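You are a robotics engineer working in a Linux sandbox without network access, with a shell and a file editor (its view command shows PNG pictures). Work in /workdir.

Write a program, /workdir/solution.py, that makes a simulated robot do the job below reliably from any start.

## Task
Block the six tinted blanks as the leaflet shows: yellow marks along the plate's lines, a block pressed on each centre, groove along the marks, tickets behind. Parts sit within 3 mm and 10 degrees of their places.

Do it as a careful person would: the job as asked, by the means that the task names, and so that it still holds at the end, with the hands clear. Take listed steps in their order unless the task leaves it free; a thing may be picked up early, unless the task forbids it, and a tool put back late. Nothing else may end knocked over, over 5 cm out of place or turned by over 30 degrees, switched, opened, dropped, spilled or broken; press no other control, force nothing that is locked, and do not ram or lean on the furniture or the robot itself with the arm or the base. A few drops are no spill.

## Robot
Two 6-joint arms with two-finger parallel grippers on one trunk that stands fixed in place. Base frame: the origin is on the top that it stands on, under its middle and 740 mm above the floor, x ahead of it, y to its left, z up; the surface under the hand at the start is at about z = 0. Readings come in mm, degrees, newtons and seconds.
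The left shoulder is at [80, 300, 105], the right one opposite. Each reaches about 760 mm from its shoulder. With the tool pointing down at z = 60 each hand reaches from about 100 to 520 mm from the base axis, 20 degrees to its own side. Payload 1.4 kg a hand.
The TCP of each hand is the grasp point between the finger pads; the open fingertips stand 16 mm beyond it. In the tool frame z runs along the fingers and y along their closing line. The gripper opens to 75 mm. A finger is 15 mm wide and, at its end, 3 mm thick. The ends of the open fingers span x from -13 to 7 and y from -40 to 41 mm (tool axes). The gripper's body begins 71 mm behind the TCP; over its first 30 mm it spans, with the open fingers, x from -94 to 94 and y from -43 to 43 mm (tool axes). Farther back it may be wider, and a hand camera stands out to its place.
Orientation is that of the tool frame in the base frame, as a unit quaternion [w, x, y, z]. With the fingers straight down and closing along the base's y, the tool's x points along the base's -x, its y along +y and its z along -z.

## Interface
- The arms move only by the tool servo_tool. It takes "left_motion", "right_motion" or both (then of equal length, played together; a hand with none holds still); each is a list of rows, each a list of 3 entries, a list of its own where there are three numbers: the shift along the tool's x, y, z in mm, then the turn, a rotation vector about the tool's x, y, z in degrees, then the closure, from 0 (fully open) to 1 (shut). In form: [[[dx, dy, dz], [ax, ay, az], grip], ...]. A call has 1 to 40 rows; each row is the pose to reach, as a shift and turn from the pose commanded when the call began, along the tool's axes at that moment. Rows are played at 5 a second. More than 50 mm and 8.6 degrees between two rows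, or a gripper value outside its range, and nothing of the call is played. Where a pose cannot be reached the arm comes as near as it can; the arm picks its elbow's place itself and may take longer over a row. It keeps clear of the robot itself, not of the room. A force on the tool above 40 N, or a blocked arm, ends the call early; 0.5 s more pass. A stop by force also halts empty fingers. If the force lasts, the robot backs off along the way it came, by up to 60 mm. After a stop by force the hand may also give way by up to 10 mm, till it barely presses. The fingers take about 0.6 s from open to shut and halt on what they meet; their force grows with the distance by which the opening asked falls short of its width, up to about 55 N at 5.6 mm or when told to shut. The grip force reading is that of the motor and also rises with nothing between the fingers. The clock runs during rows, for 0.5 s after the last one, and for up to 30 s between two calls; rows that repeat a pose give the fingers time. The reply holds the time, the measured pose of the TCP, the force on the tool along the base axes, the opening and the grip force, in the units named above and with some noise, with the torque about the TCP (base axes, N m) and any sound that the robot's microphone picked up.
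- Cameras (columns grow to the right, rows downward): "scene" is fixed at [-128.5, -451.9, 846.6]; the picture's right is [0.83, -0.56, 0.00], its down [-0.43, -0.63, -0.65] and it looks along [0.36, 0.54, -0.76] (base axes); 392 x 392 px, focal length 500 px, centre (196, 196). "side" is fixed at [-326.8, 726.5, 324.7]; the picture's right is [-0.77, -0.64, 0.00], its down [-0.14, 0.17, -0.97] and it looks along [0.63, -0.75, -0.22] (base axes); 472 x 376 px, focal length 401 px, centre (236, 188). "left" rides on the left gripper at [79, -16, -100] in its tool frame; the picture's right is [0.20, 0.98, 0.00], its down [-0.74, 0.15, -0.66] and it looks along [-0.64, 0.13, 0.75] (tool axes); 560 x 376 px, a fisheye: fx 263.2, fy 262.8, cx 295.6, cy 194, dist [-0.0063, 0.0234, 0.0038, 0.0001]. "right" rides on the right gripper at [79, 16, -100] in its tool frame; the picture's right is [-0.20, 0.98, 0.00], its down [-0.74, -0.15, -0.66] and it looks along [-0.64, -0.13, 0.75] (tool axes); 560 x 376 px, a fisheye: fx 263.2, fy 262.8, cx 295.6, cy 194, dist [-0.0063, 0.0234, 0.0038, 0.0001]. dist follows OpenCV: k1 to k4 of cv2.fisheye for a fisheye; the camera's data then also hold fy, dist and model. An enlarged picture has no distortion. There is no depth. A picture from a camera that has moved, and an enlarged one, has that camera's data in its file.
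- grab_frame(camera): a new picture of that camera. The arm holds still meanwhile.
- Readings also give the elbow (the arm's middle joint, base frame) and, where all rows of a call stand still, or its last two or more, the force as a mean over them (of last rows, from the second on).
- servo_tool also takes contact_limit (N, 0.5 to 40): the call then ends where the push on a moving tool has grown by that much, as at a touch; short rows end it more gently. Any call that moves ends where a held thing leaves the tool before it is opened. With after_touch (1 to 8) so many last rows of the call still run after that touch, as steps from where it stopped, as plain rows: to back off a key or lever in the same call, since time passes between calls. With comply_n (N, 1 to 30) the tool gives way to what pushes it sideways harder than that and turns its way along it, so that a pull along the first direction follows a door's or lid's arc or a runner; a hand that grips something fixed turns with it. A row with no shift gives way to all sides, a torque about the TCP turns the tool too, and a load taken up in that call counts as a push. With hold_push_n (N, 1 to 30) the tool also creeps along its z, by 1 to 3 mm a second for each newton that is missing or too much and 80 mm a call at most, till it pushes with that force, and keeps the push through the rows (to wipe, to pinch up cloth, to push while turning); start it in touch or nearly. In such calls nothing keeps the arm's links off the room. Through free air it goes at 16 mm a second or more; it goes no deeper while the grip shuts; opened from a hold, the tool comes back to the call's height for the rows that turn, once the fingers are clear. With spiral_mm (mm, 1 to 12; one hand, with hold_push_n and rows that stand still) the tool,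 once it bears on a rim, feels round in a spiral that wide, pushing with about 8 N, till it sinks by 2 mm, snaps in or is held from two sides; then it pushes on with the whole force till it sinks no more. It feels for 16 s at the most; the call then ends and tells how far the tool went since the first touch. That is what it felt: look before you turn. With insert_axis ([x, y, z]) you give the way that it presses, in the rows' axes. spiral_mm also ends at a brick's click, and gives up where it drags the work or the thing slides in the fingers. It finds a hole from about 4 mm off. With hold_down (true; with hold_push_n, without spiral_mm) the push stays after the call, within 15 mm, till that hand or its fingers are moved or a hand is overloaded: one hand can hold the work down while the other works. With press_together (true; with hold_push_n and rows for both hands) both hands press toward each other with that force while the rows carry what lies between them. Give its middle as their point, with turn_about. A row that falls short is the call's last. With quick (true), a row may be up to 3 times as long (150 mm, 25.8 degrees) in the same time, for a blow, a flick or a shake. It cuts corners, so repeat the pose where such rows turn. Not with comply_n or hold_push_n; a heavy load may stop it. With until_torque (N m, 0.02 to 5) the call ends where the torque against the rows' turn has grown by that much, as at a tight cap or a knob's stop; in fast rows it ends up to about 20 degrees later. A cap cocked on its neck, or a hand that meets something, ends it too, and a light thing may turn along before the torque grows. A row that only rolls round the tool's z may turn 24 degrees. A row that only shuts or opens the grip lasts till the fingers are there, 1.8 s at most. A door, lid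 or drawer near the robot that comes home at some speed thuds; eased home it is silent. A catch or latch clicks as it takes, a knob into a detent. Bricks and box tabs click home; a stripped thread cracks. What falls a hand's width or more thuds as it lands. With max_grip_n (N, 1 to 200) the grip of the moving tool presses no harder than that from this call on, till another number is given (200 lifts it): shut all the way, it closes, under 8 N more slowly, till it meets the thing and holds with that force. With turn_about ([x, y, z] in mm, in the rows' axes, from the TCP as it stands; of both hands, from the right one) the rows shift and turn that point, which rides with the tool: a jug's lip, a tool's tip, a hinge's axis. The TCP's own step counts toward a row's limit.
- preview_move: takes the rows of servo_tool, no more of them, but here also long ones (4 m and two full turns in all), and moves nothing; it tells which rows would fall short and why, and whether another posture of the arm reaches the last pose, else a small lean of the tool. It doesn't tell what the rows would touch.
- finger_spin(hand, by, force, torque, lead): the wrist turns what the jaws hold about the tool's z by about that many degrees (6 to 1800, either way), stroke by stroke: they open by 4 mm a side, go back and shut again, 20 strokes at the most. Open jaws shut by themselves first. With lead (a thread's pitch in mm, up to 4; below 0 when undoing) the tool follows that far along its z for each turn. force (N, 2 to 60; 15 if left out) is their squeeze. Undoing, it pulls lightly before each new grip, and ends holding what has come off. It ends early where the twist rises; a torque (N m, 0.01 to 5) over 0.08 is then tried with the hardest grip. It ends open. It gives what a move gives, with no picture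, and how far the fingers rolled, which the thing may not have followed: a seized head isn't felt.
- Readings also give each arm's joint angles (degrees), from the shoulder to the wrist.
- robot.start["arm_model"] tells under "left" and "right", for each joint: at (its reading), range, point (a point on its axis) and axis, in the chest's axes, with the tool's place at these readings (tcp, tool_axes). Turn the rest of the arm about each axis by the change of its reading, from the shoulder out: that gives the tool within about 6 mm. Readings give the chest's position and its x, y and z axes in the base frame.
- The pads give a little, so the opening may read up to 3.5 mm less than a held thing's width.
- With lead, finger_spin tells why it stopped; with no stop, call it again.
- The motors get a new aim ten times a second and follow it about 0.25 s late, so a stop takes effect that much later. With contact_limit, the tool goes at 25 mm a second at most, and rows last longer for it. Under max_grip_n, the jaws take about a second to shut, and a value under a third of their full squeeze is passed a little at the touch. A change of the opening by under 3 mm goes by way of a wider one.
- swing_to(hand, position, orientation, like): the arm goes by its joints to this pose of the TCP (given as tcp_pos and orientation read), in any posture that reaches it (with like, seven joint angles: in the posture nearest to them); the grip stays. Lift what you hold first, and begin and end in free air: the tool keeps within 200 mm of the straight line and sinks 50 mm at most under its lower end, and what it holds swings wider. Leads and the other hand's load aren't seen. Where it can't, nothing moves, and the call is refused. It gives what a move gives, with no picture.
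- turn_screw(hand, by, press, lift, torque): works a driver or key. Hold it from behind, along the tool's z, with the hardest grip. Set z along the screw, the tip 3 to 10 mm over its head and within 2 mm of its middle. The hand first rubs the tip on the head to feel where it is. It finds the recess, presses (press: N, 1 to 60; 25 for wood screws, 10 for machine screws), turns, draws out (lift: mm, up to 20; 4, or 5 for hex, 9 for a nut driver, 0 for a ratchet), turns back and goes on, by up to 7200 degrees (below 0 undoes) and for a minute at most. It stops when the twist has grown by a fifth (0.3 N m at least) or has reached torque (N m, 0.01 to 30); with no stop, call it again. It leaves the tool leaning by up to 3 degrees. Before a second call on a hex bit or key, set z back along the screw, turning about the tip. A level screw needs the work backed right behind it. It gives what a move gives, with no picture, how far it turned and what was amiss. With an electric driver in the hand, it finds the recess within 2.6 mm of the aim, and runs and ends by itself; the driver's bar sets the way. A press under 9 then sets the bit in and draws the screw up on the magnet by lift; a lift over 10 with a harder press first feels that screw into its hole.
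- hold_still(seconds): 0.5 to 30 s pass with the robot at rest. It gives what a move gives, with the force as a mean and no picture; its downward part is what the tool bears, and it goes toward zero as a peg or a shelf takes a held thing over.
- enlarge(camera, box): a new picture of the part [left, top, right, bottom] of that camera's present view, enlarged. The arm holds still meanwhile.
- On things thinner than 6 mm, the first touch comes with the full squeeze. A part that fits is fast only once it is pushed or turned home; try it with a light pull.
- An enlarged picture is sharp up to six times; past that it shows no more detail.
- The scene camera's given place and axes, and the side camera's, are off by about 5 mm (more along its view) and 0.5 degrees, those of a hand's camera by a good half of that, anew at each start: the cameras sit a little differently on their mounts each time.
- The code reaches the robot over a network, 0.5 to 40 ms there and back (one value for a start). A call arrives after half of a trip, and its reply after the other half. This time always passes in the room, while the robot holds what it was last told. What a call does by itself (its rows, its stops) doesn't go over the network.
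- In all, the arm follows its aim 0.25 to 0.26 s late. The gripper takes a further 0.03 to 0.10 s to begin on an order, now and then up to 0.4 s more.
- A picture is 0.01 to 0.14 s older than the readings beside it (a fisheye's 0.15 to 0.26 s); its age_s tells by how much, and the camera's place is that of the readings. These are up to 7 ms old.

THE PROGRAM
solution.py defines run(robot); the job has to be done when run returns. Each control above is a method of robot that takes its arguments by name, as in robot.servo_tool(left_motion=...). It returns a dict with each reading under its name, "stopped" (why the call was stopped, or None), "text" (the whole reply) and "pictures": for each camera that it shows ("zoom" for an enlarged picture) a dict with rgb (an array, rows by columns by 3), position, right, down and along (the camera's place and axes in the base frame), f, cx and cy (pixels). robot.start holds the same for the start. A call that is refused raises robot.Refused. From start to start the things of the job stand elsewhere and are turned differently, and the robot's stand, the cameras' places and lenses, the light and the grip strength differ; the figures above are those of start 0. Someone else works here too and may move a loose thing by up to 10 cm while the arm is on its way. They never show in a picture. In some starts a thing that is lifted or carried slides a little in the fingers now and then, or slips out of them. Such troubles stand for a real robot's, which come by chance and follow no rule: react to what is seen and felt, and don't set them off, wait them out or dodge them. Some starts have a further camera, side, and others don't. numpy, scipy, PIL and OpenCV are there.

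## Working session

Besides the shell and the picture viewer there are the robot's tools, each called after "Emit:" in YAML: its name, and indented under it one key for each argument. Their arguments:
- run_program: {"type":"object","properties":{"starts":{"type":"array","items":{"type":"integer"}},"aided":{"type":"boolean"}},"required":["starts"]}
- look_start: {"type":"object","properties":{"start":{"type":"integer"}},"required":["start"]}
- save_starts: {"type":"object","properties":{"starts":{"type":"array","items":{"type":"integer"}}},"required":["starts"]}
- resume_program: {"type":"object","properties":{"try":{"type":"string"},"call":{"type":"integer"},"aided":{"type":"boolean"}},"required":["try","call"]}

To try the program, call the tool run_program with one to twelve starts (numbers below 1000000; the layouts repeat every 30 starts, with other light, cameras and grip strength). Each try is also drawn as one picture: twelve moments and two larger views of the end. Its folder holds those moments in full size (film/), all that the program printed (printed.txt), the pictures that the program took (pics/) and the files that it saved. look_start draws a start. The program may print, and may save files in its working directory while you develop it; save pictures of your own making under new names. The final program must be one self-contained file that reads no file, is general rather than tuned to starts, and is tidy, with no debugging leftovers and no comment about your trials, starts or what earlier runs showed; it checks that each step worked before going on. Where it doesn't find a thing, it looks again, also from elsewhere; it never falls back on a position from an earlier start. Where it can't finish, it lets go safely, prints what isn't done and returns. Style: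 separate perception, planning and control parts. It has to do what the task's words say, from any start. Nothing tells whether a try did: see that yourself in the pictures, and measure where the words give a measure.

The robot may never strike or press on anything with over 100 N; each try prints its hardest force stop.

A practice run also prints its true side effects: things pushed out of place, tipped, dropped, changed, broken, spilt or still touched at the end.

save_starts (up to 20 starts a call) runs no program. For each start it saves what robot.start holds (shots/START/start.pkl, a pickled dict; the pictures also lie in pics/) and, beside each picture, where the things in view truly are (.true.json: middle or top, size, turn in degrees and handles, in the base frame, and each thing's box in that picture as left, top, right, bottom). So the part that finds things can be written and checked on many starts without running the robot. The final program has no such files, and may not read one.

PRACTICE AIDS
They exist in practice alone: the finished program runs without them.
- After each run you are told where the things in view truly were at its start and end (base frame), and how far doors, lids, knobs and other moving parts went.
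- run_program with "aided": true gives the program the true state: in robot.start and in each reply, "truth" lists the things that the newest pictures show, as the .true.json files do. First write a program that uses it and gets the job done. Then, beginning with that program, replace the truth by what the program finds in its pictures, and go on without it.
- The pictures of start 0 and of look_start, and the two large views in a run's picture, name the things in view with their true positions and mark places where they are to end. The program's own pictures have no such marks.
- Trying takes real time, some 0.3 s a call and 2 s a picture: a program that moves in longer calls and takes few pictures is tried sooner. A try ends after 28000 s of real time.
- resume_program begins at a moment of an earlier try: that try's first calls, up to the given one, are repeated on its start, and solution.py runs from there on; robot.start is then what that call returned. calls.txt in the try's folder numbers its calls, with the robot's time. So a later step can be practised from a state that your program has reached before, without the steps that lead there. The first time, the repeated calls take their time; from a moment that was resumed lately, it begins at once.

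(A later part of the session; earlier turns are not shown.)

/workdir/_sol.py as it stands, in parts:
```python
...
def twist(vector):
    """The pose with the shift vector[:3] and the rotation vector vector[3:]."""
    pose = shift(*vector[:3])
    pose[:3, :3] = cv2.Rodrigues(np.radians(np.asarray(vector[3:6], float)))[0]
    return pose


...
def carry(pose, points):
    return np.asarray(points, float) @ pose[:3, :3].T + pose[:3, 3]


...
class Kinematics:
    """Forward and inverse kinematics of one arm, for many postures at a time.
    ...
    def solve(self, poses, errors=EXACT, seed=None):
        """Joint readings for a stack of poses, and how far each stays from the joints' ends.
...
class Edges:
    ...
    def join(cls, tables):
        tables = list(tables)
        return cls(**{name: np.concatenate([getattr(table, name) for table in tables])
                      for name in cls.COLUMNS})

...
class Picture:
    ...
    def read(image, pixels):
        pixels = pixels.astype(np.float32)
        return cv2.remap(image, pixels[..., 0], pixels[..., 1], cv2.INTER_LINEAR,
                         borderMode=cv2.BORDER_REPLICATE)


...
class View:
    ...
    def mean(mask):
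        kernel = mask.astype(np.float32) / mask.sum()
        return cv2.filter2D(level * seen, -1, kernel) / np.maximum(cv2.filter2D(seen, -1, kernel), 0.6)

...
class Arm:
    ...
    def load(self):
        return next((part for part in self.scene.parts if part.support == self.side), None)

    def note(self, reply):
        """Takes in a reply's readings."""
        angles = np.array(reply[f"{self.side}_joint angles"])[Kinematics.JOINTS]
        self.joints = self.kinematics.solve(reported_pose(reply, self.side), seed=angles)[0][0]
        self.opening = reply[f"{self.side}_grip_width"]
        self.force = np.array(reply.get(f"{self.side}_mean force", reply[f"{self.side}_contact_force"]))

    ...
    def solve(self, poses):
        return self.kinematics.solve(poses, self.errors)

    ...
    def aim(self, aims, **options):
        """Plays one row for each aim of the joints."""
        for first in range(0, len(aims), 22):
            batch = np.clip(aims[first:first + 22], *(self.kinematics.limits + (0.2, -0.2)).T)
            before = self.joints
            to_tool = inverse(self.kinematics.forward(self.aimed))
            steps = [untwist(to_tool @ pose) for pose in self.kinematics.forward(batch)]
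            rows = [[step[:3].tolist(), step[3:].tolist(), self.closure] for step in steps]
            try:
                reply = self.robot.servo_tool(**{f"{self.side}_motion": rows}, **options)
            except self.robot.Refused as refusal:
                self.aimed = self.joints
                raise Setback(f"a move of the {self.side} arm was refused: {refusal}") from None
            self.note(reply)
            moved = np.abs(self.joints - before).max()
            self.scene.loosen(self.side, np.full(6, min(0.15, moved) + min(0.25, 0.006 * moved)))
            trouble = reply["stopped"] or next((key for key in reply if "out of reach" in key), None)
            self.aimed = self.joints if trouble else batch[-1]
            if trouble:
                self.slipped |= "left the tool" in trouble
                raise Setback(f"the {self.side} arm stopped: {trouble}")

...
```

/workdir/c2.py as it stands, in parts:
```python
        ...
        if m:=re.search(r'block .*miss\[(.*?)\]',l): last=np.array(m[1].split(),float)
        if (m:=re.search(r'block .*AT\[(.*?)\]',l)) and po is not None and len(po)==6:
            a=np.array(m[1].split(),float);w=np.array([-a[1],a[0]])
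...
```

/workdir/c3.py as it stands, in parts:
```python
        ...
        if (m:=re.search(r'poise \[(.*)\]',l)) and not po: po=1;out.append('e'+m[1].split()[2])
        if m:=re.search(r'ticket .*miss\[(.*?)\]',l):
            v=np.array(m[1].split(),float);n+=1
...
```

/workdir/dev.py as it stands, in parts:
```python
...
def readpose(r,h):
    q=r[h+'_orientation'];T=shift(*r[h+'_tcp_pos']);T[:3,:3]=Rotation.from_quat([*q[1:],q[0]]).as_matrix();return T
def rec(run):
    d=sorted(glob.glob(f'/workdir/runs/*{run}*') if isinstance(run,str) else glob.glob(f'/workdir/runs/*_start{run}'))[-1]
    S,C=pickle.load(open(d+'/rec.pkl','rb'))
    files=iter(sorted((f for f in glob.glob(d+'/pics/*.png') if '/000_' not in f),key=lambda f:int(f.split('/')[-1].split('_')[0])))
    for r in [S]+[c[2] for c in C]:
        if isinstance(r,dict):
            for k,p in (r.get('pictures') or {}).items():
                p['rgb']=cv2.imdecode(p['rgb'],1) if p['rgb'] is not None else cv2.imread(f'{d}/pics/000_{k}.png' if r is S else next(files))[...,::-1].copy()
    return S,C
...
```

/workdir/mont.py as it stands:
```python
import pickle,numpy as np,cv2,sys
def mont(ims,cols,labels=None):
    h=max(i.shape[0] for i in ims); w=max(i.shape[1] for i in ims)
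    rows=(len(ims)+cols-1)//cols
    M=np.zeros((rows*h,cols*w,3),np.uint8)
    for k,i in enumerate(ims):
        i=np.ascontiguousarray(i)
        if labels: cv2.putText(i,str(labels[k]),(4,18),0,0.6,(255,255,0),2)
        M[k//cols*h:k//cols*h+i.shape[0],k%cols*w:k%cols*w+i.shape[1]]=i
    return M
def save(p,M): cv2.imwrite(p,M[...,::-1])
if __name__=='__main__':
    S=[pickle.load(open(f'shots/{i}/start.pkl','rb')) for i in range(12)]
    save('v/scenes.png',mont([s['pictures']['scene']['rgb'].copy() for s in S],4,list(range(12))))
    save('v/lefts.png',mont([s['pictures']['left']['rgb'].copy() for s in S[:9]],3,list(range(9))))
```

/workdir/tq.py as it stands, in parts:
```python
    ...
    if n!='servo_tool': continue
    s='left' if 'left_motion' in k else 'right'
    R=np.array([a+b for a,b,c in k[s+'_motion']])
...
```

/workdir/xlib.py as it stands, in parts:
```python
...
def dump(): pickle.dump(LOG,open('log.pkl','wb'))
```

```bash
cd /workdir && cat st.py; for p in 031 032 037; do python3 st.py $p; done; cat ra.py; cat src/22_models.py | sed -n 1,156p
```

```text
import glob,re,sys,numpy as np
B=[];K=[];KN=[];tags=[]
for p in sys.argv[1:]:
  for d in sorted(glob.glob(f'runs/{p}*')):
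    try: t=open(d+'/log.txt').read().split('\nEND')[1]
    except Exception: continue
    P={'blank':[],'block':[]}
    for m in re.finditer(r'(blank|block) plate \[(.*?)\]',t): P[m[1]].append(np.array(m[2].split(),float))
    nom=lambda v:np.array([40*np.sign(v[0]),80*round(v[1]/80)])
    for k in P['block']:
        b=[b for b in P['blank'] if np.hypot(*(b-k)[:2])<10]
        if b: b=b[0];B.append(b[:2]-nom(b));K.append((k-b)[:2]);tags.append(d.split('/')[-1])
B=np.array(B);K=np.array(K);n=lambda v:np.linalg.norm(v,axis=1)
q=lambda v:np.percentile(n(v),[50,90,97,99,100]).round(2)
print(len(B),'blank',q(B),'mean',B.mean(0).round(2),K.mean(0).round(2),'corr',np.corrcoef(B.ravel(),K.ravel())[0,1].round(2))
for a in (0,.25,.4,.5): print(a,'block/blank',q(K-a*B),'block/plate',q(K+(1-a)*B))
for i in np.argsort(-n(K+B))[:6]: print(tags[i],B[i].round(1),K[i].round(1))
72 blank [0.92 1.49 1.7  1.95 2.3 ] mean [-0.37  0.09] [-0.08  0.  ] corr -0.09
0 block/blank [0.52 0.85 1.04 1.66 2.69] block/plate [1.   1.69 2.27 2.39 2.47]
0.25 block/blank [0.58 1.03 1.19 1.73 2.83] block/plate [0.79 1.39 1.92 2.12 2.36]
0.4 block/blank [0.62 1.17 1.32 1.94 2.92] block/plate [0.72 1.23 1.71 2.   2.41]
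0.5 block/blank [0.67 1.25 1.46 2.08 2.98] block/plate [0.65 1.12 1.58 1.92 2.45]
031_start124 [ 0.  -2.3] [-0.6 -0.1]
031_start124 [ 0.2 -1.6] [ 1.2 -0.3]
031_start148 [0.9 0.2] [-2.   1.8]
031_start148 [-1.2 -0.3] [-1.   0.3]
031_start112 [-0.8  1.2] [-0.4  0.4]
031_start148 [-1.4  0.3] [-0.5  0. ]
72 blank [0.92 1.33 1.48 1.57 1.66] mean [-0.46 -0.01] [0.1  0.06] corr -0.13
0 block/blank [0.6  1.14 1.45 1.97 3.05] block/plate [0.9  1.7  1.9  2.28 2.48]
0.25 block/blank [0.63 1.36 1.61 2.11 3.2 ] block/plate [0.78 1.46 1.68 2.11 2.62]
0.4 block/blank [0.68 1.5  1.74 2.23 3.29] block/plate [0.69 1.36 1.61 2.02 2.7 ]
0.5 block/blank [0.71 1.59 1.85 2.3  3.36] block/plate [0.67 1.27 1.58 1.96 2.76]
032_start219 [-0.7  0. ] [ 2.6 -1.6]
032_start225 [1.3 0.5] [0.1 1.2]
032_start211 [-0.6 -0.9] [-0.7 -0.5]
032_start222 [0.2 1.2] [0.  0.6]
032_start230 [-0.8  0.5] [0.8 1.3]
032_start227 [-1.4  0.1] [-0.3  0.1]
71 blank [0.89 1.3  1.64 1.82 2.  ] mean [-0.49  0.09] [ 0.02 -0.06] corr -0.21
0 block/blank [0.64 1.32 1.43 1.95 2.69] block/plate [0.95 1.7  1.99 2.47 3.48]
0.25 block/blank [0.74 1.42 1.55 2.11 2.55] block/plate [0.75 1.47 1.72 2.29 3.26]
0.4 block/blank [0.84 1.44 1.71 2.22 2.48] block/plate [0.72 1.38 1.61 2.19 3.13]
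0.5 block/blank [0.91 1.55 1.9  2.29 2.43] block/plate [0.65 1.36 1.56 2.12 3.05]
037_start308 [-0.2  1.2] [-2.5  1. ]
037_start304 [-0.6  0.3] [-1.4  0.1]
037_start301 [ 0.2 -1.2] [-0.1 -0.8]
037_start301 [-0.7  0.4] [-0.1  1.3]
037_start304 [-0.7  1.5] [-0.4 -0.1]
037_start302 [-1.   0.2] [0.  1.2]
# ra.py run call : replay with own source up to a call; prints the aims of that call; saves the scene state
import glob,sys,types,pickle,numpy as np
from dev import Replay,End
np.set_printoptions(precision=1,suppress=True,linewidth=200)
def replay(run,hook):
    d=sorted(glob.glob(f'/workdir/runs/*{run}*'))[-1]
    src=open(d+'/solution.py').read().split('# ---- development log')[0]
    m=types.ModuleType('old');sys.modules['old']=m;exec(src,m.__dict__)
    R=Replay(run);hook(m,R)
    try: m.run(R)
    except End as e: print('ended',e)
if __name__=='__main__':
    want=[int(a) for a in sys.argv[2:]]
    def hook(m,R):
        f=m.Arm.aim
        def g(s,aims,**k):
            if R.i+1 in want:
                print('call',R.i+1,'offsets',s.scene.offsets(s.side),'sag',s.sag,'joints',s.joints)
                for a in aims: print(a,s.kinematics.forward(a)[:3,3])
                if R.i+1==max(want): raise End()
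            f(s,aims,**k)
        m.Arm.aim=g
    replay(sys.argv[1],hook)


@dataclass
class Model:
    edges: Edges
    solids: list
    slab: list = field(default_factory=list)      # more of its body, which hides nothing

    @property
    def middle(self):
        return self.slab[0].wire.mean(axis=0)


COLUMNS = {"grey": 80.0, "brown": 0.0, "green": -80.0}     # the plate's y for each tint
ROWS = {"red": -40.0, "blue": 40.0}                        # the plate's x for each block colour
PLATE_OUTLINE = (-85.0, 114.8), (-125.0, 125.0)
PLATE_TOP, PLATE_SEAT_TOP, PIN_TOP, SLOT_TOP = 10.0, 22.0, 28.0, 23.0
SEAT_RADIUS, PIN_OFFSET, SLOT_X, SLOT_DEPTH = 18.55, 21.3, 100.0, SLOT_TOP - PLATE_TOP
BOARD_OUTLINE, LINER = ((-124.5, 144.8), (-31.7, 99.7)), ((-120.0, 10.0), (55.9, 98.2))
BOARD_TOP, LINER_TOP, BOARD_SEAT_TOP, HOLDER_TOP = 7.6, 9.4, 20.0, 21.0
BOARD_SEATS, BOARD_HOLDERS, HOLDER_Y = (-85.0, 0.0, 85.0), (31.3, 101.5, 136.5), 65.0
BLANK_RADIUS, BLANK_RIM, BLANK_TOP = 27.6, 5.0, 8.0
MARK_TOP, MARK_WIDTH, DOT_RADIUS, DOT_X = 8.35, 1.5, 2.2, 20.1
FLANGE, PAD, FLANGE_TOP = (12.5, 9.47), 0.6, 2.85
HUB_RADIUS, BLOCK_TOP, GROOVE_HALF, GROOVE_FLOOR = 7.47, 13.85, 1.42, 11.25
TICKET_HALF, TICKET_HEIGHT, TICKET_THICKNESS = 30.0, 50.0, 1.1
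TICKET_TINT = [(x, 0, z) for x in range(-24, 25, 4) for z in (20, 24, 48)] + [
    (x, 0, z) for x in (-28.2, 28.2) for z in range(28, 47, 3)]          # points on its tinted card
TICKET_LABEL = [(x, 0, z) for x in range(-22, 23, 4) for z in (30, 43)]  # and on its pale label
BLANK_TINT = [(x, y, BLANK_TOP - 1) for x in range(-18, 19, 4) for y in (-17, -13, 13, 17)]
FINGER_END = 16.0
DOWN = np.diag([-1.0, 1.0, -1.0, 1.0])                     # fingers down, closing along y


def mirrored(model):
    flip = np.diag([1.0, -1.0, 1.0, 1.0])
    return Model(model.edges.at(flip), [solid.at(flip) for solid in model.solids],
                 [solid.at(flip) for solid in model.slab])


def plate_model():
    """The plate about the middle of its six seats, x away from the robot."""
    edges = [Edges.rectangle(*PLATE_OUTLINE, PLATE_TOP, 5, HIGHER)]
    solids = []
    for x, y in itertools.product(ROWS.values(), COLUMNS.values()):
        edges.append(Edges.rim((x, y, PLATE_SEAT_TOP), SEAT_RADIUS, 16, EITHER))
        solids.append(Solid.drum(x, y, SEAT_RADIUS, (PLATE_TOP, PLATE_SEAT_TOP)))
        for dx, dy in itertools.product((-PIN_OFFSET, PIN_OFFSET), repeat=2):
            solids.append(Solid.drum(x + dx, y + dy, 2.5, (PLATE_TOP, PIN_TOP), sides=4))
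    for x in ROWS.values():
        edges.append(Edges.stripe((x, -122, PLATE_TOP), (x, 122, PLATE_TOP), 3, 0.8))
    letters = [((22, 43.8), (33, 43.8)), ((19.7, 34), (19.7, 41)),
               ((-60, 44.66), (-50, 44.66)), ((-48, 38), (-48, 42))]
    for (a, b), y in itertools.product(letters, (0, -80)):
        edges.append(Edges.stripe((*a, PLATE_TOP), (*b, PLATE_TOP), 2, 2.5).at(shift(y=y)))
    for y in COLUMNS.values():
        edges.append(Edges.stripe((SLOT_X, y - 29, SLOT_TOP), (SLOT_X, y + 29, SLOT_TOP), 4, 2.3))
        solids.append(Solid.box((SLOT_X - 5, SLOT_X + 5), (y - 35, y + 35), (PLATE_TOP, SLOT_TOP)))
    leaflet = Solid.hull([(x, y, z) for x, z in ((190, 0), (340, 265), (400, 0), (400, 265))
                          for y in (-350, 350)])
    return Model(Edges.join(edges), solids + [leaflet], [Solid.box(*PLATE_OUTLINE, (0, PLATE_TOP))])


def board_model(holders):
    """The left board about its middle seat, y away from the plate."""
    edges = [Edges.rectangle(*BOARD_OUTLINE, BOARD_TOP, 5, EITHER),
             Edges.rectangle(*LINER, LINER_TOP, 4, HIGHER, channel=YELLOW)]
    edges += [Edges.rim((x, 0, BOARD_SEAT_TOP), SEAT_RADIUS, 16, EITHER) for x in BOARD_SEATS]
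    solids = [Solid.drum(x, 0, SEAT_RADIUS, (BOARD_TOP, BOARD_SEAT_TOP)) for x in BOARD_SEATS]
    solids += [Solid.box((x - 5, x + 5), (HOLDER_Y - 35, HOLDER_Y + 35), (BOARD_TOP, HOLDER_TOP))
               for x in holders]
    slabs = [Solid.box(*BOARD_OUTLINE, (0, BOARD_TOP)), Solid.box(*LINER, (0, LINER_TOP))]
    return Model(Edges.join(edges), solids, slabs)


def blank_model():
    """A blank about the middle of its underside, x along the yellow marks."""
    def dome(x):
        return x, 0, MARK_TOP - (BLANK_TOP - BLANK_RIM) * (x / BLANK_RADIUS) ** 2

    edges = [Edges.rim((0, 0, 0), BLANK_RADIUS, 60, LOWER, end=-Z),
             Edges.rim((0, 0, BLANK_RIM), BLANK_RADIUS, 60, LOWER, end=Z)]
    edges += [Edges.stripe(dome(side * 4), dome(side * 16), 1.0, MARK_WIDTH, HIGHER, channel=YELLOW)
              for side in (-1, 1)]
    edges += [Edges.rim(dome(x), DOT_RADIUS, 6, HIGHER, channel=YELLOW) for x in (-DOT_X, 0, DOT_X)]
    return Model(Edges.join(edges), [Solid.drum(0, 0, BLANK_RADIUS, (0, BLANK_RIM))],
                 [Solid.drum(0, 0, 12, (0, BLANK_TOP), sides=8)])


def block_model(channel):
    """A block about the middle of its pad, x along the groove."""
    edges = [Edges.rim((0, 0, PAD), FLANGE, 64, HIGHER, end=-Z, channel=channel),
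             Edges.rim((0, 0, FLANGE_TOP), FLANGE, 64, HIGHER, end=Z, channel=channel)]
    top = Edges.rim((0, 0, BLOCK_TOP), HUB_RADIUS, 56, HIGHER, end=Z, channel=channel)
    edges.append(top[np.abs(top.point[:, 1]) > GROOVE_HALF + 0.3])
    for angle in range(0, 360, 10):
        side = Edges.line((HUB_RADIUS, 0, FLANGE_TOP + 4), (HUB_RADIUS, 0, GROOVE_FLOOR), 1.2, -X, HIGHER,
                          channel=channel, faces=(turn(Z, -5)[:3, 0], turn(Z, 5)[:3, 0]), clear=25)
        edges.append(side.at(turn(Z, angle)))
    solids = [Solid.drum(0, 0, FLANGE, (PAD, FLANGE_TOP)),
              Solid.drum(0, 0, HUB_RADIUS, (FLANGE_TOP, GROOVE_FLOOR))]
    arc = np.radians(np.linspace(-78, 78, 7))
    for s in (1, -1):
        edges += [Edges.line((-6, s * GROOVE_HALF, z), (6, s * GROOVE_HALF, z), 2, s * Y, HIGHER, channel=channel)
                  for z in (GROOVE_FLOOR, BLOCK_TOP)]
        solids.append(Solid.hull([(HUB_RADIUS * np.sin(a), s * HUB_RADIUS * np.cos(a), z)
                                  for a in arc for z in (GROOVE_FLOOR - 2, BLOCK_TOP)]))
    return Model(Edges.join(edges), solids)


def ticket_model():
    """A ticket about the middle of its lower edge, x along that edge."""
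    half = np.array([TICKET_HALF, TICKET_THICKNESS / 2, TICKET_HEIGHT / 2])
    edges = []
    for run, one, other in ((X, Y, Z), (Y, Z, X), (Z, X, Y)):
        for a, b in itertools.product((one, -one), (other, -other)):
            middle = (a + b + Z) * half
            edges.append(Edges.line(middle - run * half, middle + run * half, min(2.0, run @ half / 2),
                                    -(a + b) * half, EITHER, faces=(a, b)))
    label = Edges.rectangle((-26.65, 26.65), (27.6, 46.0), 0, 2.5, HIGHER).at(turn(X, 90))
    label.faces[:] = (0, 1, -0.08), (0, -1, -0.08)         # it does not show from near edge-on
    edges += [label.at(shift(y=side * half[1])) for side in (1, -1)]
    return Model(Edges.join(edges), [Solid.box(*zip((Z - 1) * half, (Z + 1) * half))])


@lru_cache(maxsize=None)
def hand_solids(opening):
    """The fingers at this opening and the gripper's body, in the tool frame."""
    levels = [(FINGER_END, -5, 3), (-12, -29, 7.5), (-71, -85, 31)]      # z, back's x, thickness
    fingers = [Solid.hull([(x, side * (opening / 2 + y), z) for z, back, thick in levels[k:k + 2]
                           for x, y in ((7, 0), (7, thick), (back, 0), (back, 3))])
               for k in (0, 1) for side in (1, -1)]
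    return fingers + [Solid.box((-94, 10), (-94, 94), (-101, -71))]


def finger_edges(opening, side):
    """The outline of the open fingers as their camera sees it; side is 1 for the left hand."""
    edges = []
    for s in (1, -1):
        def outline(a, b, share, inward):
            a, b = (np.array([x, s * (opening / 2 + y), z]) for x, y, z in (a, b))
            edges.append(Edges.line(a + share[0] * (b - a), a + share[1] * (b - a), 2, inward, LOWER))

        outline((7.1, 2.35, 16), (7.1, 7.48, -12.35), (0.12, 0.9), -s * Y)
        outline((7.1, 7.48, -12.35), (7.1, 22.47, -48), (0.08, 0.8), -s * Y)
        outline((-2.18, -0.55, 16), (-37.77, 1.34, -22), (0.1, 0.9), X + s * Y)
    return Edges.join(edges)


FIXTURES = {"plate": plate_model(), "left board": board_model(BOARD_HOLDERS),
            "right board": mirrored(board_model(()))}
ROBOT_FOOT = Solid.drum(0, 0, 50, (0, 150))
CAMERA_BRACKET = Solid.box((10, 94), (-43, 43), (-125, -71))
BLANK, TICKET = blank_model(), ticket_model()
BLOCKS = {"red": block_model(RED), "blue": block_model(BLUE)}
BLOCKED_BLANK = Model(BLANK.edges, BLANK.solids + [solid.at(shift(z=BLANK_TOP)) for solid in BLOCKS["red"].solids])
```

```bash
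cd /workdir && cat > bp.py <<'E'
# bp.py prefixes : per block placement, what the joints did between the last look and the release
import sys,glob,pickle,re
from dev import *
rows=[]
for p in sys.argv[1:]:
  for d in sorted(glob.glob(f'/workdir/runs/{p}*')):
    try: S,C=pickle.load(open(d+'/rec.pkl','rb'));L=open(d+'/log.txt').read().split('\n')
    except Exception: continue
    K={s:Kinematics(S,s) for s in('left','right')}
    for j,l in enumerate(L):
        if l.startswith('PICK'): pick=l
        m=re.match(r'  #(\d+) push 24',l)
        if not m: continue
        i=int(m[1]);miss=[x for x in L[j-3:j] if 'miss[' in x]
        at=[x for x in L[j:j+6] if 'block' in x and 'AT[' in x]
        if not miss or not at: continue
        miss=np.array(re.search(r'miss\[(.*?)\]',miss[-1])[1].split(),float);at=np.array(re.search(r'AT\[(.*?)\]',at[0])[1].split(),float)
        s='left' if 'left_motion' in C[i-1][1] else 'right'
        idx=[k for k in range(i-8,i+3) if C[k-1][0]=='servo_tool']
        a=idx.index(i);before,sw,pr,ez=[C[k-1][2] for k in idx[a-2:a+2]]
        q=[K[s].solve(readpose(r,s),seed=np.array(r[s+'_joint angles'])[Kinematics.JOINTS])[0][0] for r in(before,sw,pr,ez)]
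        P=[carry(readpose(r,s),(0,0,21)) for r in(before,sw,pr,ez)]
        rows.append(dict(run=d.split('/')[-1],i=i,side=s,miss=miss,at=at,q=np.array(q),P=np.array(P),lean=int(re.search(r'lean (-?\d+)',pick)[1]),F=pr[s+'_contact_force'],Fs=sw[s+'_contact_force'],pick=pick))
pickle.dump(rows,open('bp.pkl','wb'))
rows.sort(key=lambda r:-np.hypot(*r['at'][:2]))
np.set_printoptions(precision=1,suppress=True,linewidth=220)
for r in rows[:16]+rows[len(rows)//2:len(rows)//2+8]:
    print(r['run'][:3],r['run'][9:],r['i'],r['side'][0],'ln',r['lean'],'AT %.1f'%np.hypot(*r['at'][:2]),'z',r['miss'][2],'q',r['q'][0][1:3].round(),'swing',r['P'][1]-r['P'][0],r['q'][1]-r['q'][0],'press',r['P'][2]-r['P'][1],r['q'][2]-r['q'][1])
E
python3 bp.py 031 032 037 | sed 's/  */ /g; s/\[ /[/g; s/ \]/]/g'
```

```text
037 308 245 l ln 0 AT 2.9 z 12.1 q [15. 101.] swing [-4. 2.2 -11.5] [0.1 2.4 0.2 0.1 0.2 0.1] press [-1.6 0.2 -0.9] [-0. 0.1 0.2 0.1 -0.2 -0.]
031 148 366 l ln 5 AT 2.4 z 8.6 q [32. 78.] swing [-2.8 2.9 -9.4] [-0. 0.9 0.6 -0.1 -0. -0.1] press [-3.7 0.5 -5.4] [-0. 0. 1. -0.5 -0.8 -0.2]
032 222 297 l ln 0 AT 2.2 z 11.8 q [30. 80.] swing [-1.2 1.4 -11.8] [0. 1.6 -0. 0. -0.1 -0.] press [-4.1 -0.1 -4.8] [0.2 0.4 0.3 -0. -0.6 0.]
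037 310 217 l ln 0 AT 2.0 z 13.7 q [-14. 130.] swing [-4.1 -2.1 -13.5] [-0.1 4.5 -0.2 0. -0.3 0.1] press [-1.2 0.1 -1.6] [0.3 0.3 0.1 -0. 0.5 0.1]
037 308 375 l ln 25 AT 2.0 z 11.6 q [14. 105.] swing [-2.6 0.9 -11.2] [0. 2.1 -0.2 0.3 0.1 0.] press [-3.5 2.9 -5.4] [0. 0.8 0.1 0.6 0.5 -0.1]
031 133 333 l ln 0 AT 1.9 z 14.4 q [1. 117.] swing [-3.6 0.7 -15.3] [0.1 3.3 0.1 -0.2 0.1 0.2] press [-1.9 -0.6 -3.] [-0. 0.3 0.3 -0.1 -0.3 -0.]
037 301 444 r ln 25 AT 1.8 z 14.8 q [35. 72.] swing [-1.2 -1.2 -15.4] [0.1 1.8 -0. -0. 0.1 0.1] press [-3.7 -3.2 -8.] [0.1 0.4 0.7 0.2 -0. 0.]
031 123 409 r ln 0 AT 1.7 z 13.4 q [36. 70.] swing [-1.4 -1.4 -14.9] [-0. 2. -0. -0. -0. -0.] press [-3.1 0.6 -4.7] [0.1 0.3 0.4 -0.2 -0.6 -0.]
031 124 379 l ln 30 AT 1.7 z 16.0 q [8. 111.] swing [-2.9 0.1 -16.] [0.1 2.6 0.1 -0.2 0.1 0.2] press [-3.4 1.7 -4.7] [0.1 0.4 0.3 0.3 0.5 0.1]
037 304 327 l ln 30 AT 1.7 z 16.9 q [6. 113.] swing [-2.6 -0.2 -17.4] [0.2 2.9 0.1 -0.3 0.1 -0.] press [-3. 3.1 -4.9] [-0.1 0.4 0.4 0.3 0.4 -0.1]
037 305 388 l ln 30 AT 1.7 z 13.8 q [1. 119.] swing [-2.6 1.2 -13.9] [0.1 2.4 0.1 -0.1 0. 0.2] press [-5. 2.1 -4.8] [0. -0. 0.9 0.1 -0.4 0.2]
032 228 244 l ln 0 AT 1.7 z 12.5 q [14. 102.] swing [-2.6 2.9 -12.9] [-0. 2.5 0.2 -0.1 0. 0.] press [-0.5 -0.7 -1.6] [0.1 0.3 0. -0.1 -0.2 -0.1]
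032 230 306 l ln 0 AT 1.7 z 11.2 q [24. 88.] swing [-0.7 2.2 -12.4] [-0.1 1.9 0.2 -0.2 -0. -0.] press [-1.8 -0.8 -3.3] [0. 0.2 0.5 -0.5 -0.5 -0.]
037 306 381 l ln 0 AT 1.6 z 14.1 q [12. 105.] swing [-3.3 0.6 -13.5] [-0.1 2.7 -0.2 0.3 -0.1 -0.1] press [-2.5 -0.8 -2.5] [-0.1 0.2 0.3 0.1 -0.5 -0.2]
037 307 260 l ln 0 AT 1.6 z 12.1 q [19. 96.] swing [-1.8 1.9 -12.2] [-0. 2.3 -0.1 0.1 -0. -0.1] press [-1. 0.1 -2.] [-0.1 0.2 0.2 -0.2 -0.3 0.1]
031 104 389 l ln 0 AT 1.6 z 15.1 q [-4. 121.] swing [-3.4 -1.3 -17.] [-0. 3.4 0.3 -0.3 0.1 -0.] press [-2.5 -2. -3.] [-0. 0.3 0.3 0.2 -0.2 0.]
031 98 416 r ln 0 AT 0.7 z 14.4 q [36. 69.] swing [-1.7 -2.5 -15.7] [-0.1 1.9 0.2 -0. -0. 0.1] press [-3.2 0.1 -6.] [0. 0.3 0.7 -0.4 -0.7 0.]
032 221 267 l ln 0 AT 0.7 z 12.4 q [5. 113.] swing [-3.3 2. -13.6] [-0.1 2.9 0.1 -0.1 -0.1 0.] press [-0.3 -0.7 -2.2] [-0.1 0.1 0.4 -0.5 -0.4 -0.1]
037 307 351 l ln 30 AT 0.7 z 16.4 q [8. 111.] swing [-3.1 0.4 -16.3] [0. 2.8 -0.1 0.1 -0.1 0.] press [-2.8 2.7 -3.4] [-0.1 0.2 0.3 0.4 0.5 -0.1]
032 221 214 l ln 0 AT 0.6 z 14.4 q [-7. 125.] swing [-4.2 0. -14.9] [-0.1 4. -0.3 0.3 -0.1 -0.1] press [-1. 1.5 -2.1] [0.1 0.1 0.3 -0.2 0.6 0.1]
032 227 394 l ln 0 AT 0.6 z 12.2 q [14. 103.] swing [-3.3 -0.3 -13.6] [0.1 2.3 0.3 -0.2 0. -0.1] press [-0.7 -1. -2.8] [-0.1 0.3 0.2 -0.2 -0.5 -0.1]
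037 302 330 l ln 0 AT 0.6 z 14.5 q [11. 106.] swing [-3.3 0.6 -14.5] [0.1 2.7 -0.1 0.1 0.1 0.] press [-2. -0.5 -2.2] [-0. 0.4 -0. 0.3 -0.3 0.]
031 122 216 l ln 0 AT 0.6 z 13.0 q [-3. 122.] swing [-3.6 -0.1 -12.5] [0.1 3.3 -0.2 0.3 0.2 0.2] press [-0.4 2.1 -2.3] [-0.1 0.3 0.1 -0.2 0.6 -0.1]
031 133 271 l ln 0 AT 0.6 z 13.9 q [-6. 123.] swing [-3.7 2.9 -14.8] [0. 4.4 -0.3 0.3 0.1 0.1] press [-1. -0.9 -2.1] [0.1 0.3 0.2 -0.2 -0.3 -0.1]
```

```bash
cd /workdir && cat > lg.py <<'E'
import sys,glob,pickle
from dev import *
out=[]
for p in sys.argv[1:]:
  for d in sorted(glob.glob(f'/workdir/runs/{p}*')):
    try: S,C=pickle.load(open(d+'/rec.pkl','rb'))
    except Exception: continue
    for side in('left','right'):
        K=Kinematics(S,side);cmd=readpose(S,side);prev=S;rows=[];P=[];Q=[];seeds=[]
        for i,(n,k,r) in enumerate(C,1):
            if n!='servo_tool' or side+'_motion' not in k: continue
            if isinstance(r,tuple): break
            R=[np.array(a+b) for a,b,c in k[side+'_motion']]
            path=[cmd@twist(x) for x in R];cmd=path[-1]
            held=len(R)>1 and np.allclose(R[-1],R[-2])
            if r['stopped'] or any('out of reach' in x for x in r): cmd=readpose(r,side);held=False
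            rows.append((i,len(R),held,r[side+'_grip_width'],r[side+'_contact_force'][2]));P+= [readpose(r,side),cmd,path[max(0,len(R)-3)],path[max(0,len(R)-4)]]
        if not rows: continue
        J=K.solve(np.array(P))[0].reshape(-1,4,6)
        out.append(dict(run=d.split('/')[-1],side=side,rows=np.array(rows,float),q=J[:,0],a=J[:,1],a3=J[:,2],a4=J[:,3],pose=np.array(P[0::4]),cmd=np.array(P[1::4])))
pickle.dump(out,open('lg.pkl','wb'));print(len(out))
E
time python3 lg.py 031 032 037
```

```text
72
real	0m9.548s
user	0m5.746s
sys	0m0.161s
```

```bash
cd /workdir && cat > lg2.py <<'E'
import pickle,numpy as np
np.set_printoptions(precision=2,suppress=True,linewidth=200)
D=pickle.load(open('lg.pkl','rb'))
def samples(o,j,short=True):
    q,a=o['q'],o['a'];dq=np.diff(q,axis=0,prepend=q[:1])
    n=o['rows'][:,1];d3=a-o['a3'];d4=o['a3']-o['a4']
    ok=(o['rows'][:,2]>0)&(np.abs(dq[:,j])>1.2)&(np.abs(o['rows'][:,4])<5)
    ok&=(n<=8) if short else (n>8)
    ok&=(d3[:,j]*dq[:,j]>0)
    return ok,(a-q)[:,j],np.sign(dq[:,j]),np.abs(d3[:,j])
for j in (1,2,3):
    print('joint',j)
    for lo,hi in ((20,50),(50,62),(62,75),(75,90),(90,110),(110,150)):
        line=f' elbow {lo}-{hi}:'
        for short in (True,False):
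          for s in (1,-1):
            v=np.concatenate([l[ok&(sg==s)&(o['q'][:,2]>=lo)&(o['q'][:,2]<hi)] for o in D if '306' not in o['run'] for ok,l,sg,sp in [samples(o,j,short)]])
            if len(v)>3: line+=f"  {'S' if short else 'L'}{s:+d} n{len(v):4d} {np.median(v):5.2f}±{(np.percentile(v,84)-np.percentile(v,16))/2:.2f}"
        print(line)
print('per run, short moves, elbow>70: friction / sag')
for o in D[::3]:
    t=''
    for j in (1,2,3):
        ok,l,sg,sp=samples(o,j);ok&=o['q'][:,2]>70
        u,d=l[ok&(sg>0)],l[ok&(sg<0)]
        if min(len(u),len(d))>3: t+=f"  | {(np.median(u)-np.median(d))/2:.2f} {(np.median(u)+np.median(d))/2:5.2f} sd {np.sqrt((u.var()+d.var())/2):.2f}"
    print(o['run'],o['side'],t)
E
python3 lg2.py
```

```text
joint 1
 elbow 20-50:  S+1 n  23  0.75±0.40  S-1 n  22 -0.96±0.41  L+1 n  12  0.79±0.78
 elbow 50-62:  S+1 n  96  0.99±0.21  S-1 n  52 -1.16±0.25  L+1 n   5  1.15±0.34
 elbow 62-75:  S+1 n 108  1.00±0.19  S-1 n  40 -0.98±0.21  L+1 n  39  0.67±0.33  L-1 n  17 -0.89±0.27
 elbow 75-90:  S+1 n 171  1.02±0.23  S-1 n  45 -0.92±0.23  L+1 n 101  0.68±0.28  L-1 n   5 -0.81±0.25
 elbow 90-110:  S+1 n 276  0.99±0.30  S-1 n 219 -0.79±0.18  L+1 n 122  0.69±0.21
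 elbow 110-150:  S+1 n 311  0.63±0.37  S-1 n 306 -0.65±0.21  L+1 n  59  0.63±0.26
joint 2
 elbow 20-50:  S+1 n  52  0.42±0.68  S-1 n  74 -0.74±0.76  L+1 n   5  1.08±0.87
 elbow 50-62:  S+1 n 104  0.38±0.61  S-1 n 121 -0.81±0.49  L+1 n   6  0.30±0.37
 elbow 62-75:  S+1 n 142  0.37±0.43  S-1 n 131 -0.60±0.37  L+1 n  24  0.65±0.37
 elbow 75-90:  S+1 n 236  0.51±0.34  S-1 n 203 -0.63±0.34  L+1 n  61  0.44±0.35
 elbow 90-110:  S+1 n 324  0.49±0.24  S-1 n 284 -0.62±0.25  L+1 n 137  0.37±0.25
 elbow 110-150:  S+1 n 356  0.47±0.22  S-1 n 270 -0.63±0.18  L+1 n 170  0.40±0.23
joint 3
 elbow 20-50:  S+1 n  71  0.74±0.51  S-1 n  54 -0.54±0.46  L-1 n  19 -0.60±0.41
 elbow 50-62:  S+1 n 114  0.73±0.37  S-1 n 105 -0.61±0.40  L-1 n  21 -0.59±0.30
 elbow 62-75:  S+1 n 130  0.56±0.33  S-1 n 150 -0.63±0.34  L-1 n  30 -0.64±0.35
 elbow 75-90:  S+1 n 203  0.64±0.29  S-1 n 243 -0.70±0.28  L-1 n  67 -0.52±0.32
 elbow 90-110:  S+1 n 284  0.60±0.23  S-1 n 327 -0.66±0.25  L-1 n 154 -0.55±0.26
 elbow 110-150:  S+1 n 270  0.64±0.21  S-1 n 355 -0.63±0.25  L-1 n 146 -0.55±0.25
per run, short moves, elbow>70: friction / sag
031_start104 left   | 0.71  0.17 sd 0.28  | 0.56 -0.24 sd 0.29  | 0.68  0.20 sd 0.22
031_start109 right 
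031_start120 left   | 0.89  0.12 sd 0.23  | 0.55 -0.06 sd 0.26  | 0.70  0.02 sd 0.21
031_start122 right 
031_start124 left   | 0.75  0.20 sd 0.29  | 0.57 -0.27 sd 0.28  | 0.57  0.04 sd 0.27
031_start133 right 
031_start148 left   | 0.97  0.01 sd 0.27  | 0.60 -0.04 sd 0.34  | 0.61  0.12 sd 0.29
031_start5026 right 
032_start211 left   | 0.88  0.10 sd 0.29  | 0.49 -0.01 sd 0.21  | 0.49 -0.06 sd 0.19
032_start215 right   | 0.88  0.06 sd 0.34  | 0.40 -0.28 sd 0.20  | 0.57  0.06 sd 0.20
032_start217 left   | 0.77  0.05 sd 0.26  | 0.57  0.11 sd 0.22  | 0.71 -0.16 sd 0.20
032_start219 right 
032_start221 left   | 0.86  0.06 sd 0.24  | 0.56 -0.03 sd 0.22  | 0.61  0.00 sd 0.19
032_start222 right   | 0.57 -0.12 sd 0.29  | 0.50  0.03 sd 0.21
032_start227 left   | 0.81  0.05 sd 0.28  | 0.54 -0.03 sd 0.33  | 0.48  0.05 sd 0.24
032_start228 right 
037_start219 left   | 0.87  0.07 sd 0.26  | 0.54 -0.10 sd 0.23  | 0.64 -0.11 sd 0.21
037_start300 right 
037_start302 left   | 0.84  0.13 sd 0.24  | 0.54 -0.11 sd 0.26  | 0.75 -0.00 sd 0.21
037_start303 right   | 0.64  0.00 sd 0.30  | 0.65 -0.08 sd 0.28
037_start305 left   | 0.91  0.24 sd 0.34  | 0.59  0.03 sd 0.28  | 0.64 -0.34 sd 0.32
037_start306 right 
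037_start308 left   | 0.68  0.10 sd 0.27  | 0.60 -0.00 sd 0.41  | 0.74 -0.04 sd 0.30
037_start309 right 
```

```bash
cd /workdir && cat > lg3.py <<'E'
import pickle,numpy as np
np.set_printoptions(precision=2,suppress=True,linewidth=200)
D=[o for o in pickle.load(open('lg.pkl','rb')) if '306' not in o['run']]
for o in D:
    q,a=o['q'],o['a'];dq=np.diff(q,axis=0,prepend=q[:1]);n=o['rows'][:,1];d3=a-o['a3']
    o['short']=n<=8
    o['sg']=np.where(o['short'][:,None],np.sign(dq),np.sign(a-o['a4']))
    o['ok']=((o['rows'][:,2]>0)&(np.abs(o['rows'][:,4])<5))[:,None]&np.where(o['short'][:,None],(np.abs(dq)>1.2)&(d3*dq>0),np.abs(a-o['a4'])>1.2)
    o['lag']=a-q;o['ok']&=np.abs(o['lag'])<4
    base=np.array([80,300 if o['side']=='left' else -300])
    o['r']=np.linalg.norm(o['pose'][:,:2,3]-base,axis=1)
for j in range(6):
    A=[];y=[]
    for o in D:
        m=o['ok'][:,j]&o['short'];r=(o['r'][m]-330)/100;s=o['sg'][m,j]
        A.append(np.c_[np.ones(m.sum()),r,s,s*r]);y.append(o['lag'][m,j])
    A=np.concatenate(A);y=np.concatenate(y);w=np.ones(len(y))
    for _ in range(8): c=np.linalg.lstsq(A*w[:,None],y*w,rcond=None)[0];w=1/np.sqrt(1+((y-A@c)/.4)**2)
    print(j,len(y),c)
def evalu(F,slope,gs,gf,leak,clip,long,minel):
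    E=[[] for _ in range(6)];H=[[] for _ in range(6)]
    for o in D:
        sag=np.zeros(6);f=np.array(F,float)
        for k in range(len(o['q'])):
            ok=o['ok'][k]
            if not ok.any(): continue
            e=o['lag'][k]-sag-o['sg'][k]*(f+np.array(slope)*(o['r'][k]-330)/100)
            if o['short'][k]:
                for j in np.where(ok)[0]: E[j].append(e[j])
            w=(1 if o['short'][k] else long)*(o['q'][k,2]>minel)
            e=np.clip(e,-1.5,1.5)*ok*w
            sag=np.clip(sag*(1-leak*ok*w)+gs*e,-clip,clip);f=np.clip(f+gf*e*o['sg'][k],.1,1.5)
    return ' '.join(f'{np.sqrt(np.mean(np.square(e))):.2f}/{np.percentile(np.abs(e),98):.2f}' for e in E)
F0=(0.23,0.7,0.55,0.62,0.42,0.4);F1=(0.23,0.85,0.55,0.62,0.42,0.4);S1=(0,.15,0,0,0,0)
print('now   ',evalu(F0,[0]*6,.3,.08,0,9,1,0))
print('fixed ',evalu(F1,S1,0,0,0,9,1,0))
for gs,gf,leak,clip,long,minel in[(.3,.08,0,9,1,0),(.15,.05,0,9,1,0),(.15,.05,0,9,0,0),(.15,.05,0,9,0,60),(.15,.05,.03,.4,0,0),(.3,.05,.05,.5,0,0),(.08,.05,0,.35,0,0),(.15,.05,0,.35,.5,60),(.15,0,0,.35,0,0)]:
    print(gs,gf,leak,clip,long,minel,evalu(F1,S1,gs,gf,leak,clip,long,minel))
E
python3 lg3.py
```

```text
0 153 [-0.01 -0.02  0.21  0.02]
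1 1669 [ 0.03 -0.01  0.86  0.16]
2 2296 [-0.09 -0.01  0.56  0.01]
3 2306 [-0.01 -0.    0.64  0.01]
4 222 [-0.02  0.05  0.57  0.06]
5 183 [ 0.01 -0.04  0.39  0.03]
now    0.16/0.41 0.34/0.76 0.40/1.04 0.30/0.74 0.25/0.54 0.22/0.52
fixed  0.15/0.32 0.28/0.64 0.40/1.05 0.30/0.77 0.27/0.57 0.21/0.49
0.3 0.08 0 9 1 0 0.16/0.41 0.30/0.71 0.40/1.04 0.30/0.74 0.25/0.54 0.22/0.52
0.15 0.05 0 9 1 0 0.15/0.38 0.29/0.67 0.38/1.02 0.29/0.71 0.25/0.55 0.21/0.50
0.15 0.05 0 9 0 0 0.14/0.33 0.27/0.65 0.38/1.04 0.29/0.71 0.26/0.56 0.21/0.49
0.15 0.05 0 9 0 60 0.14/0.33 0.27/0.65 0.38/1.05 0.29/0.74 0.26/0.56 0.21/0.49
0.15 0.05 0.03 0.4 0 0 0.14/0.33 0.27/0.64 0.38/1.02 0.29/0.72 0.26/0.56 0.21/0.49
0.3 0.05 0.05 0.5 0 0 0.14/0.36 0.28/0.65 0.39/1.07 0.29/0.75 0.27/0.58 0.22/0.49
0.08 0.05 0 0.35 0 0 0.14/0.32 0.27/0.63 0.38/1.04 0.29/0.72 0.25/0.55 0.21/0.49
0.15 0.05 0 0.35 0.5 60 0.14/0.35 0.28/0.65 0.38/1.03 0.29/0.74 0.26/0.55 0.21/0.50
0.15 0 0 0.35 0 0 0.14/0.32 0.27/0.64 0.38/1.01 0.29/0.73 0.27/0.59 0.21/0.49
```

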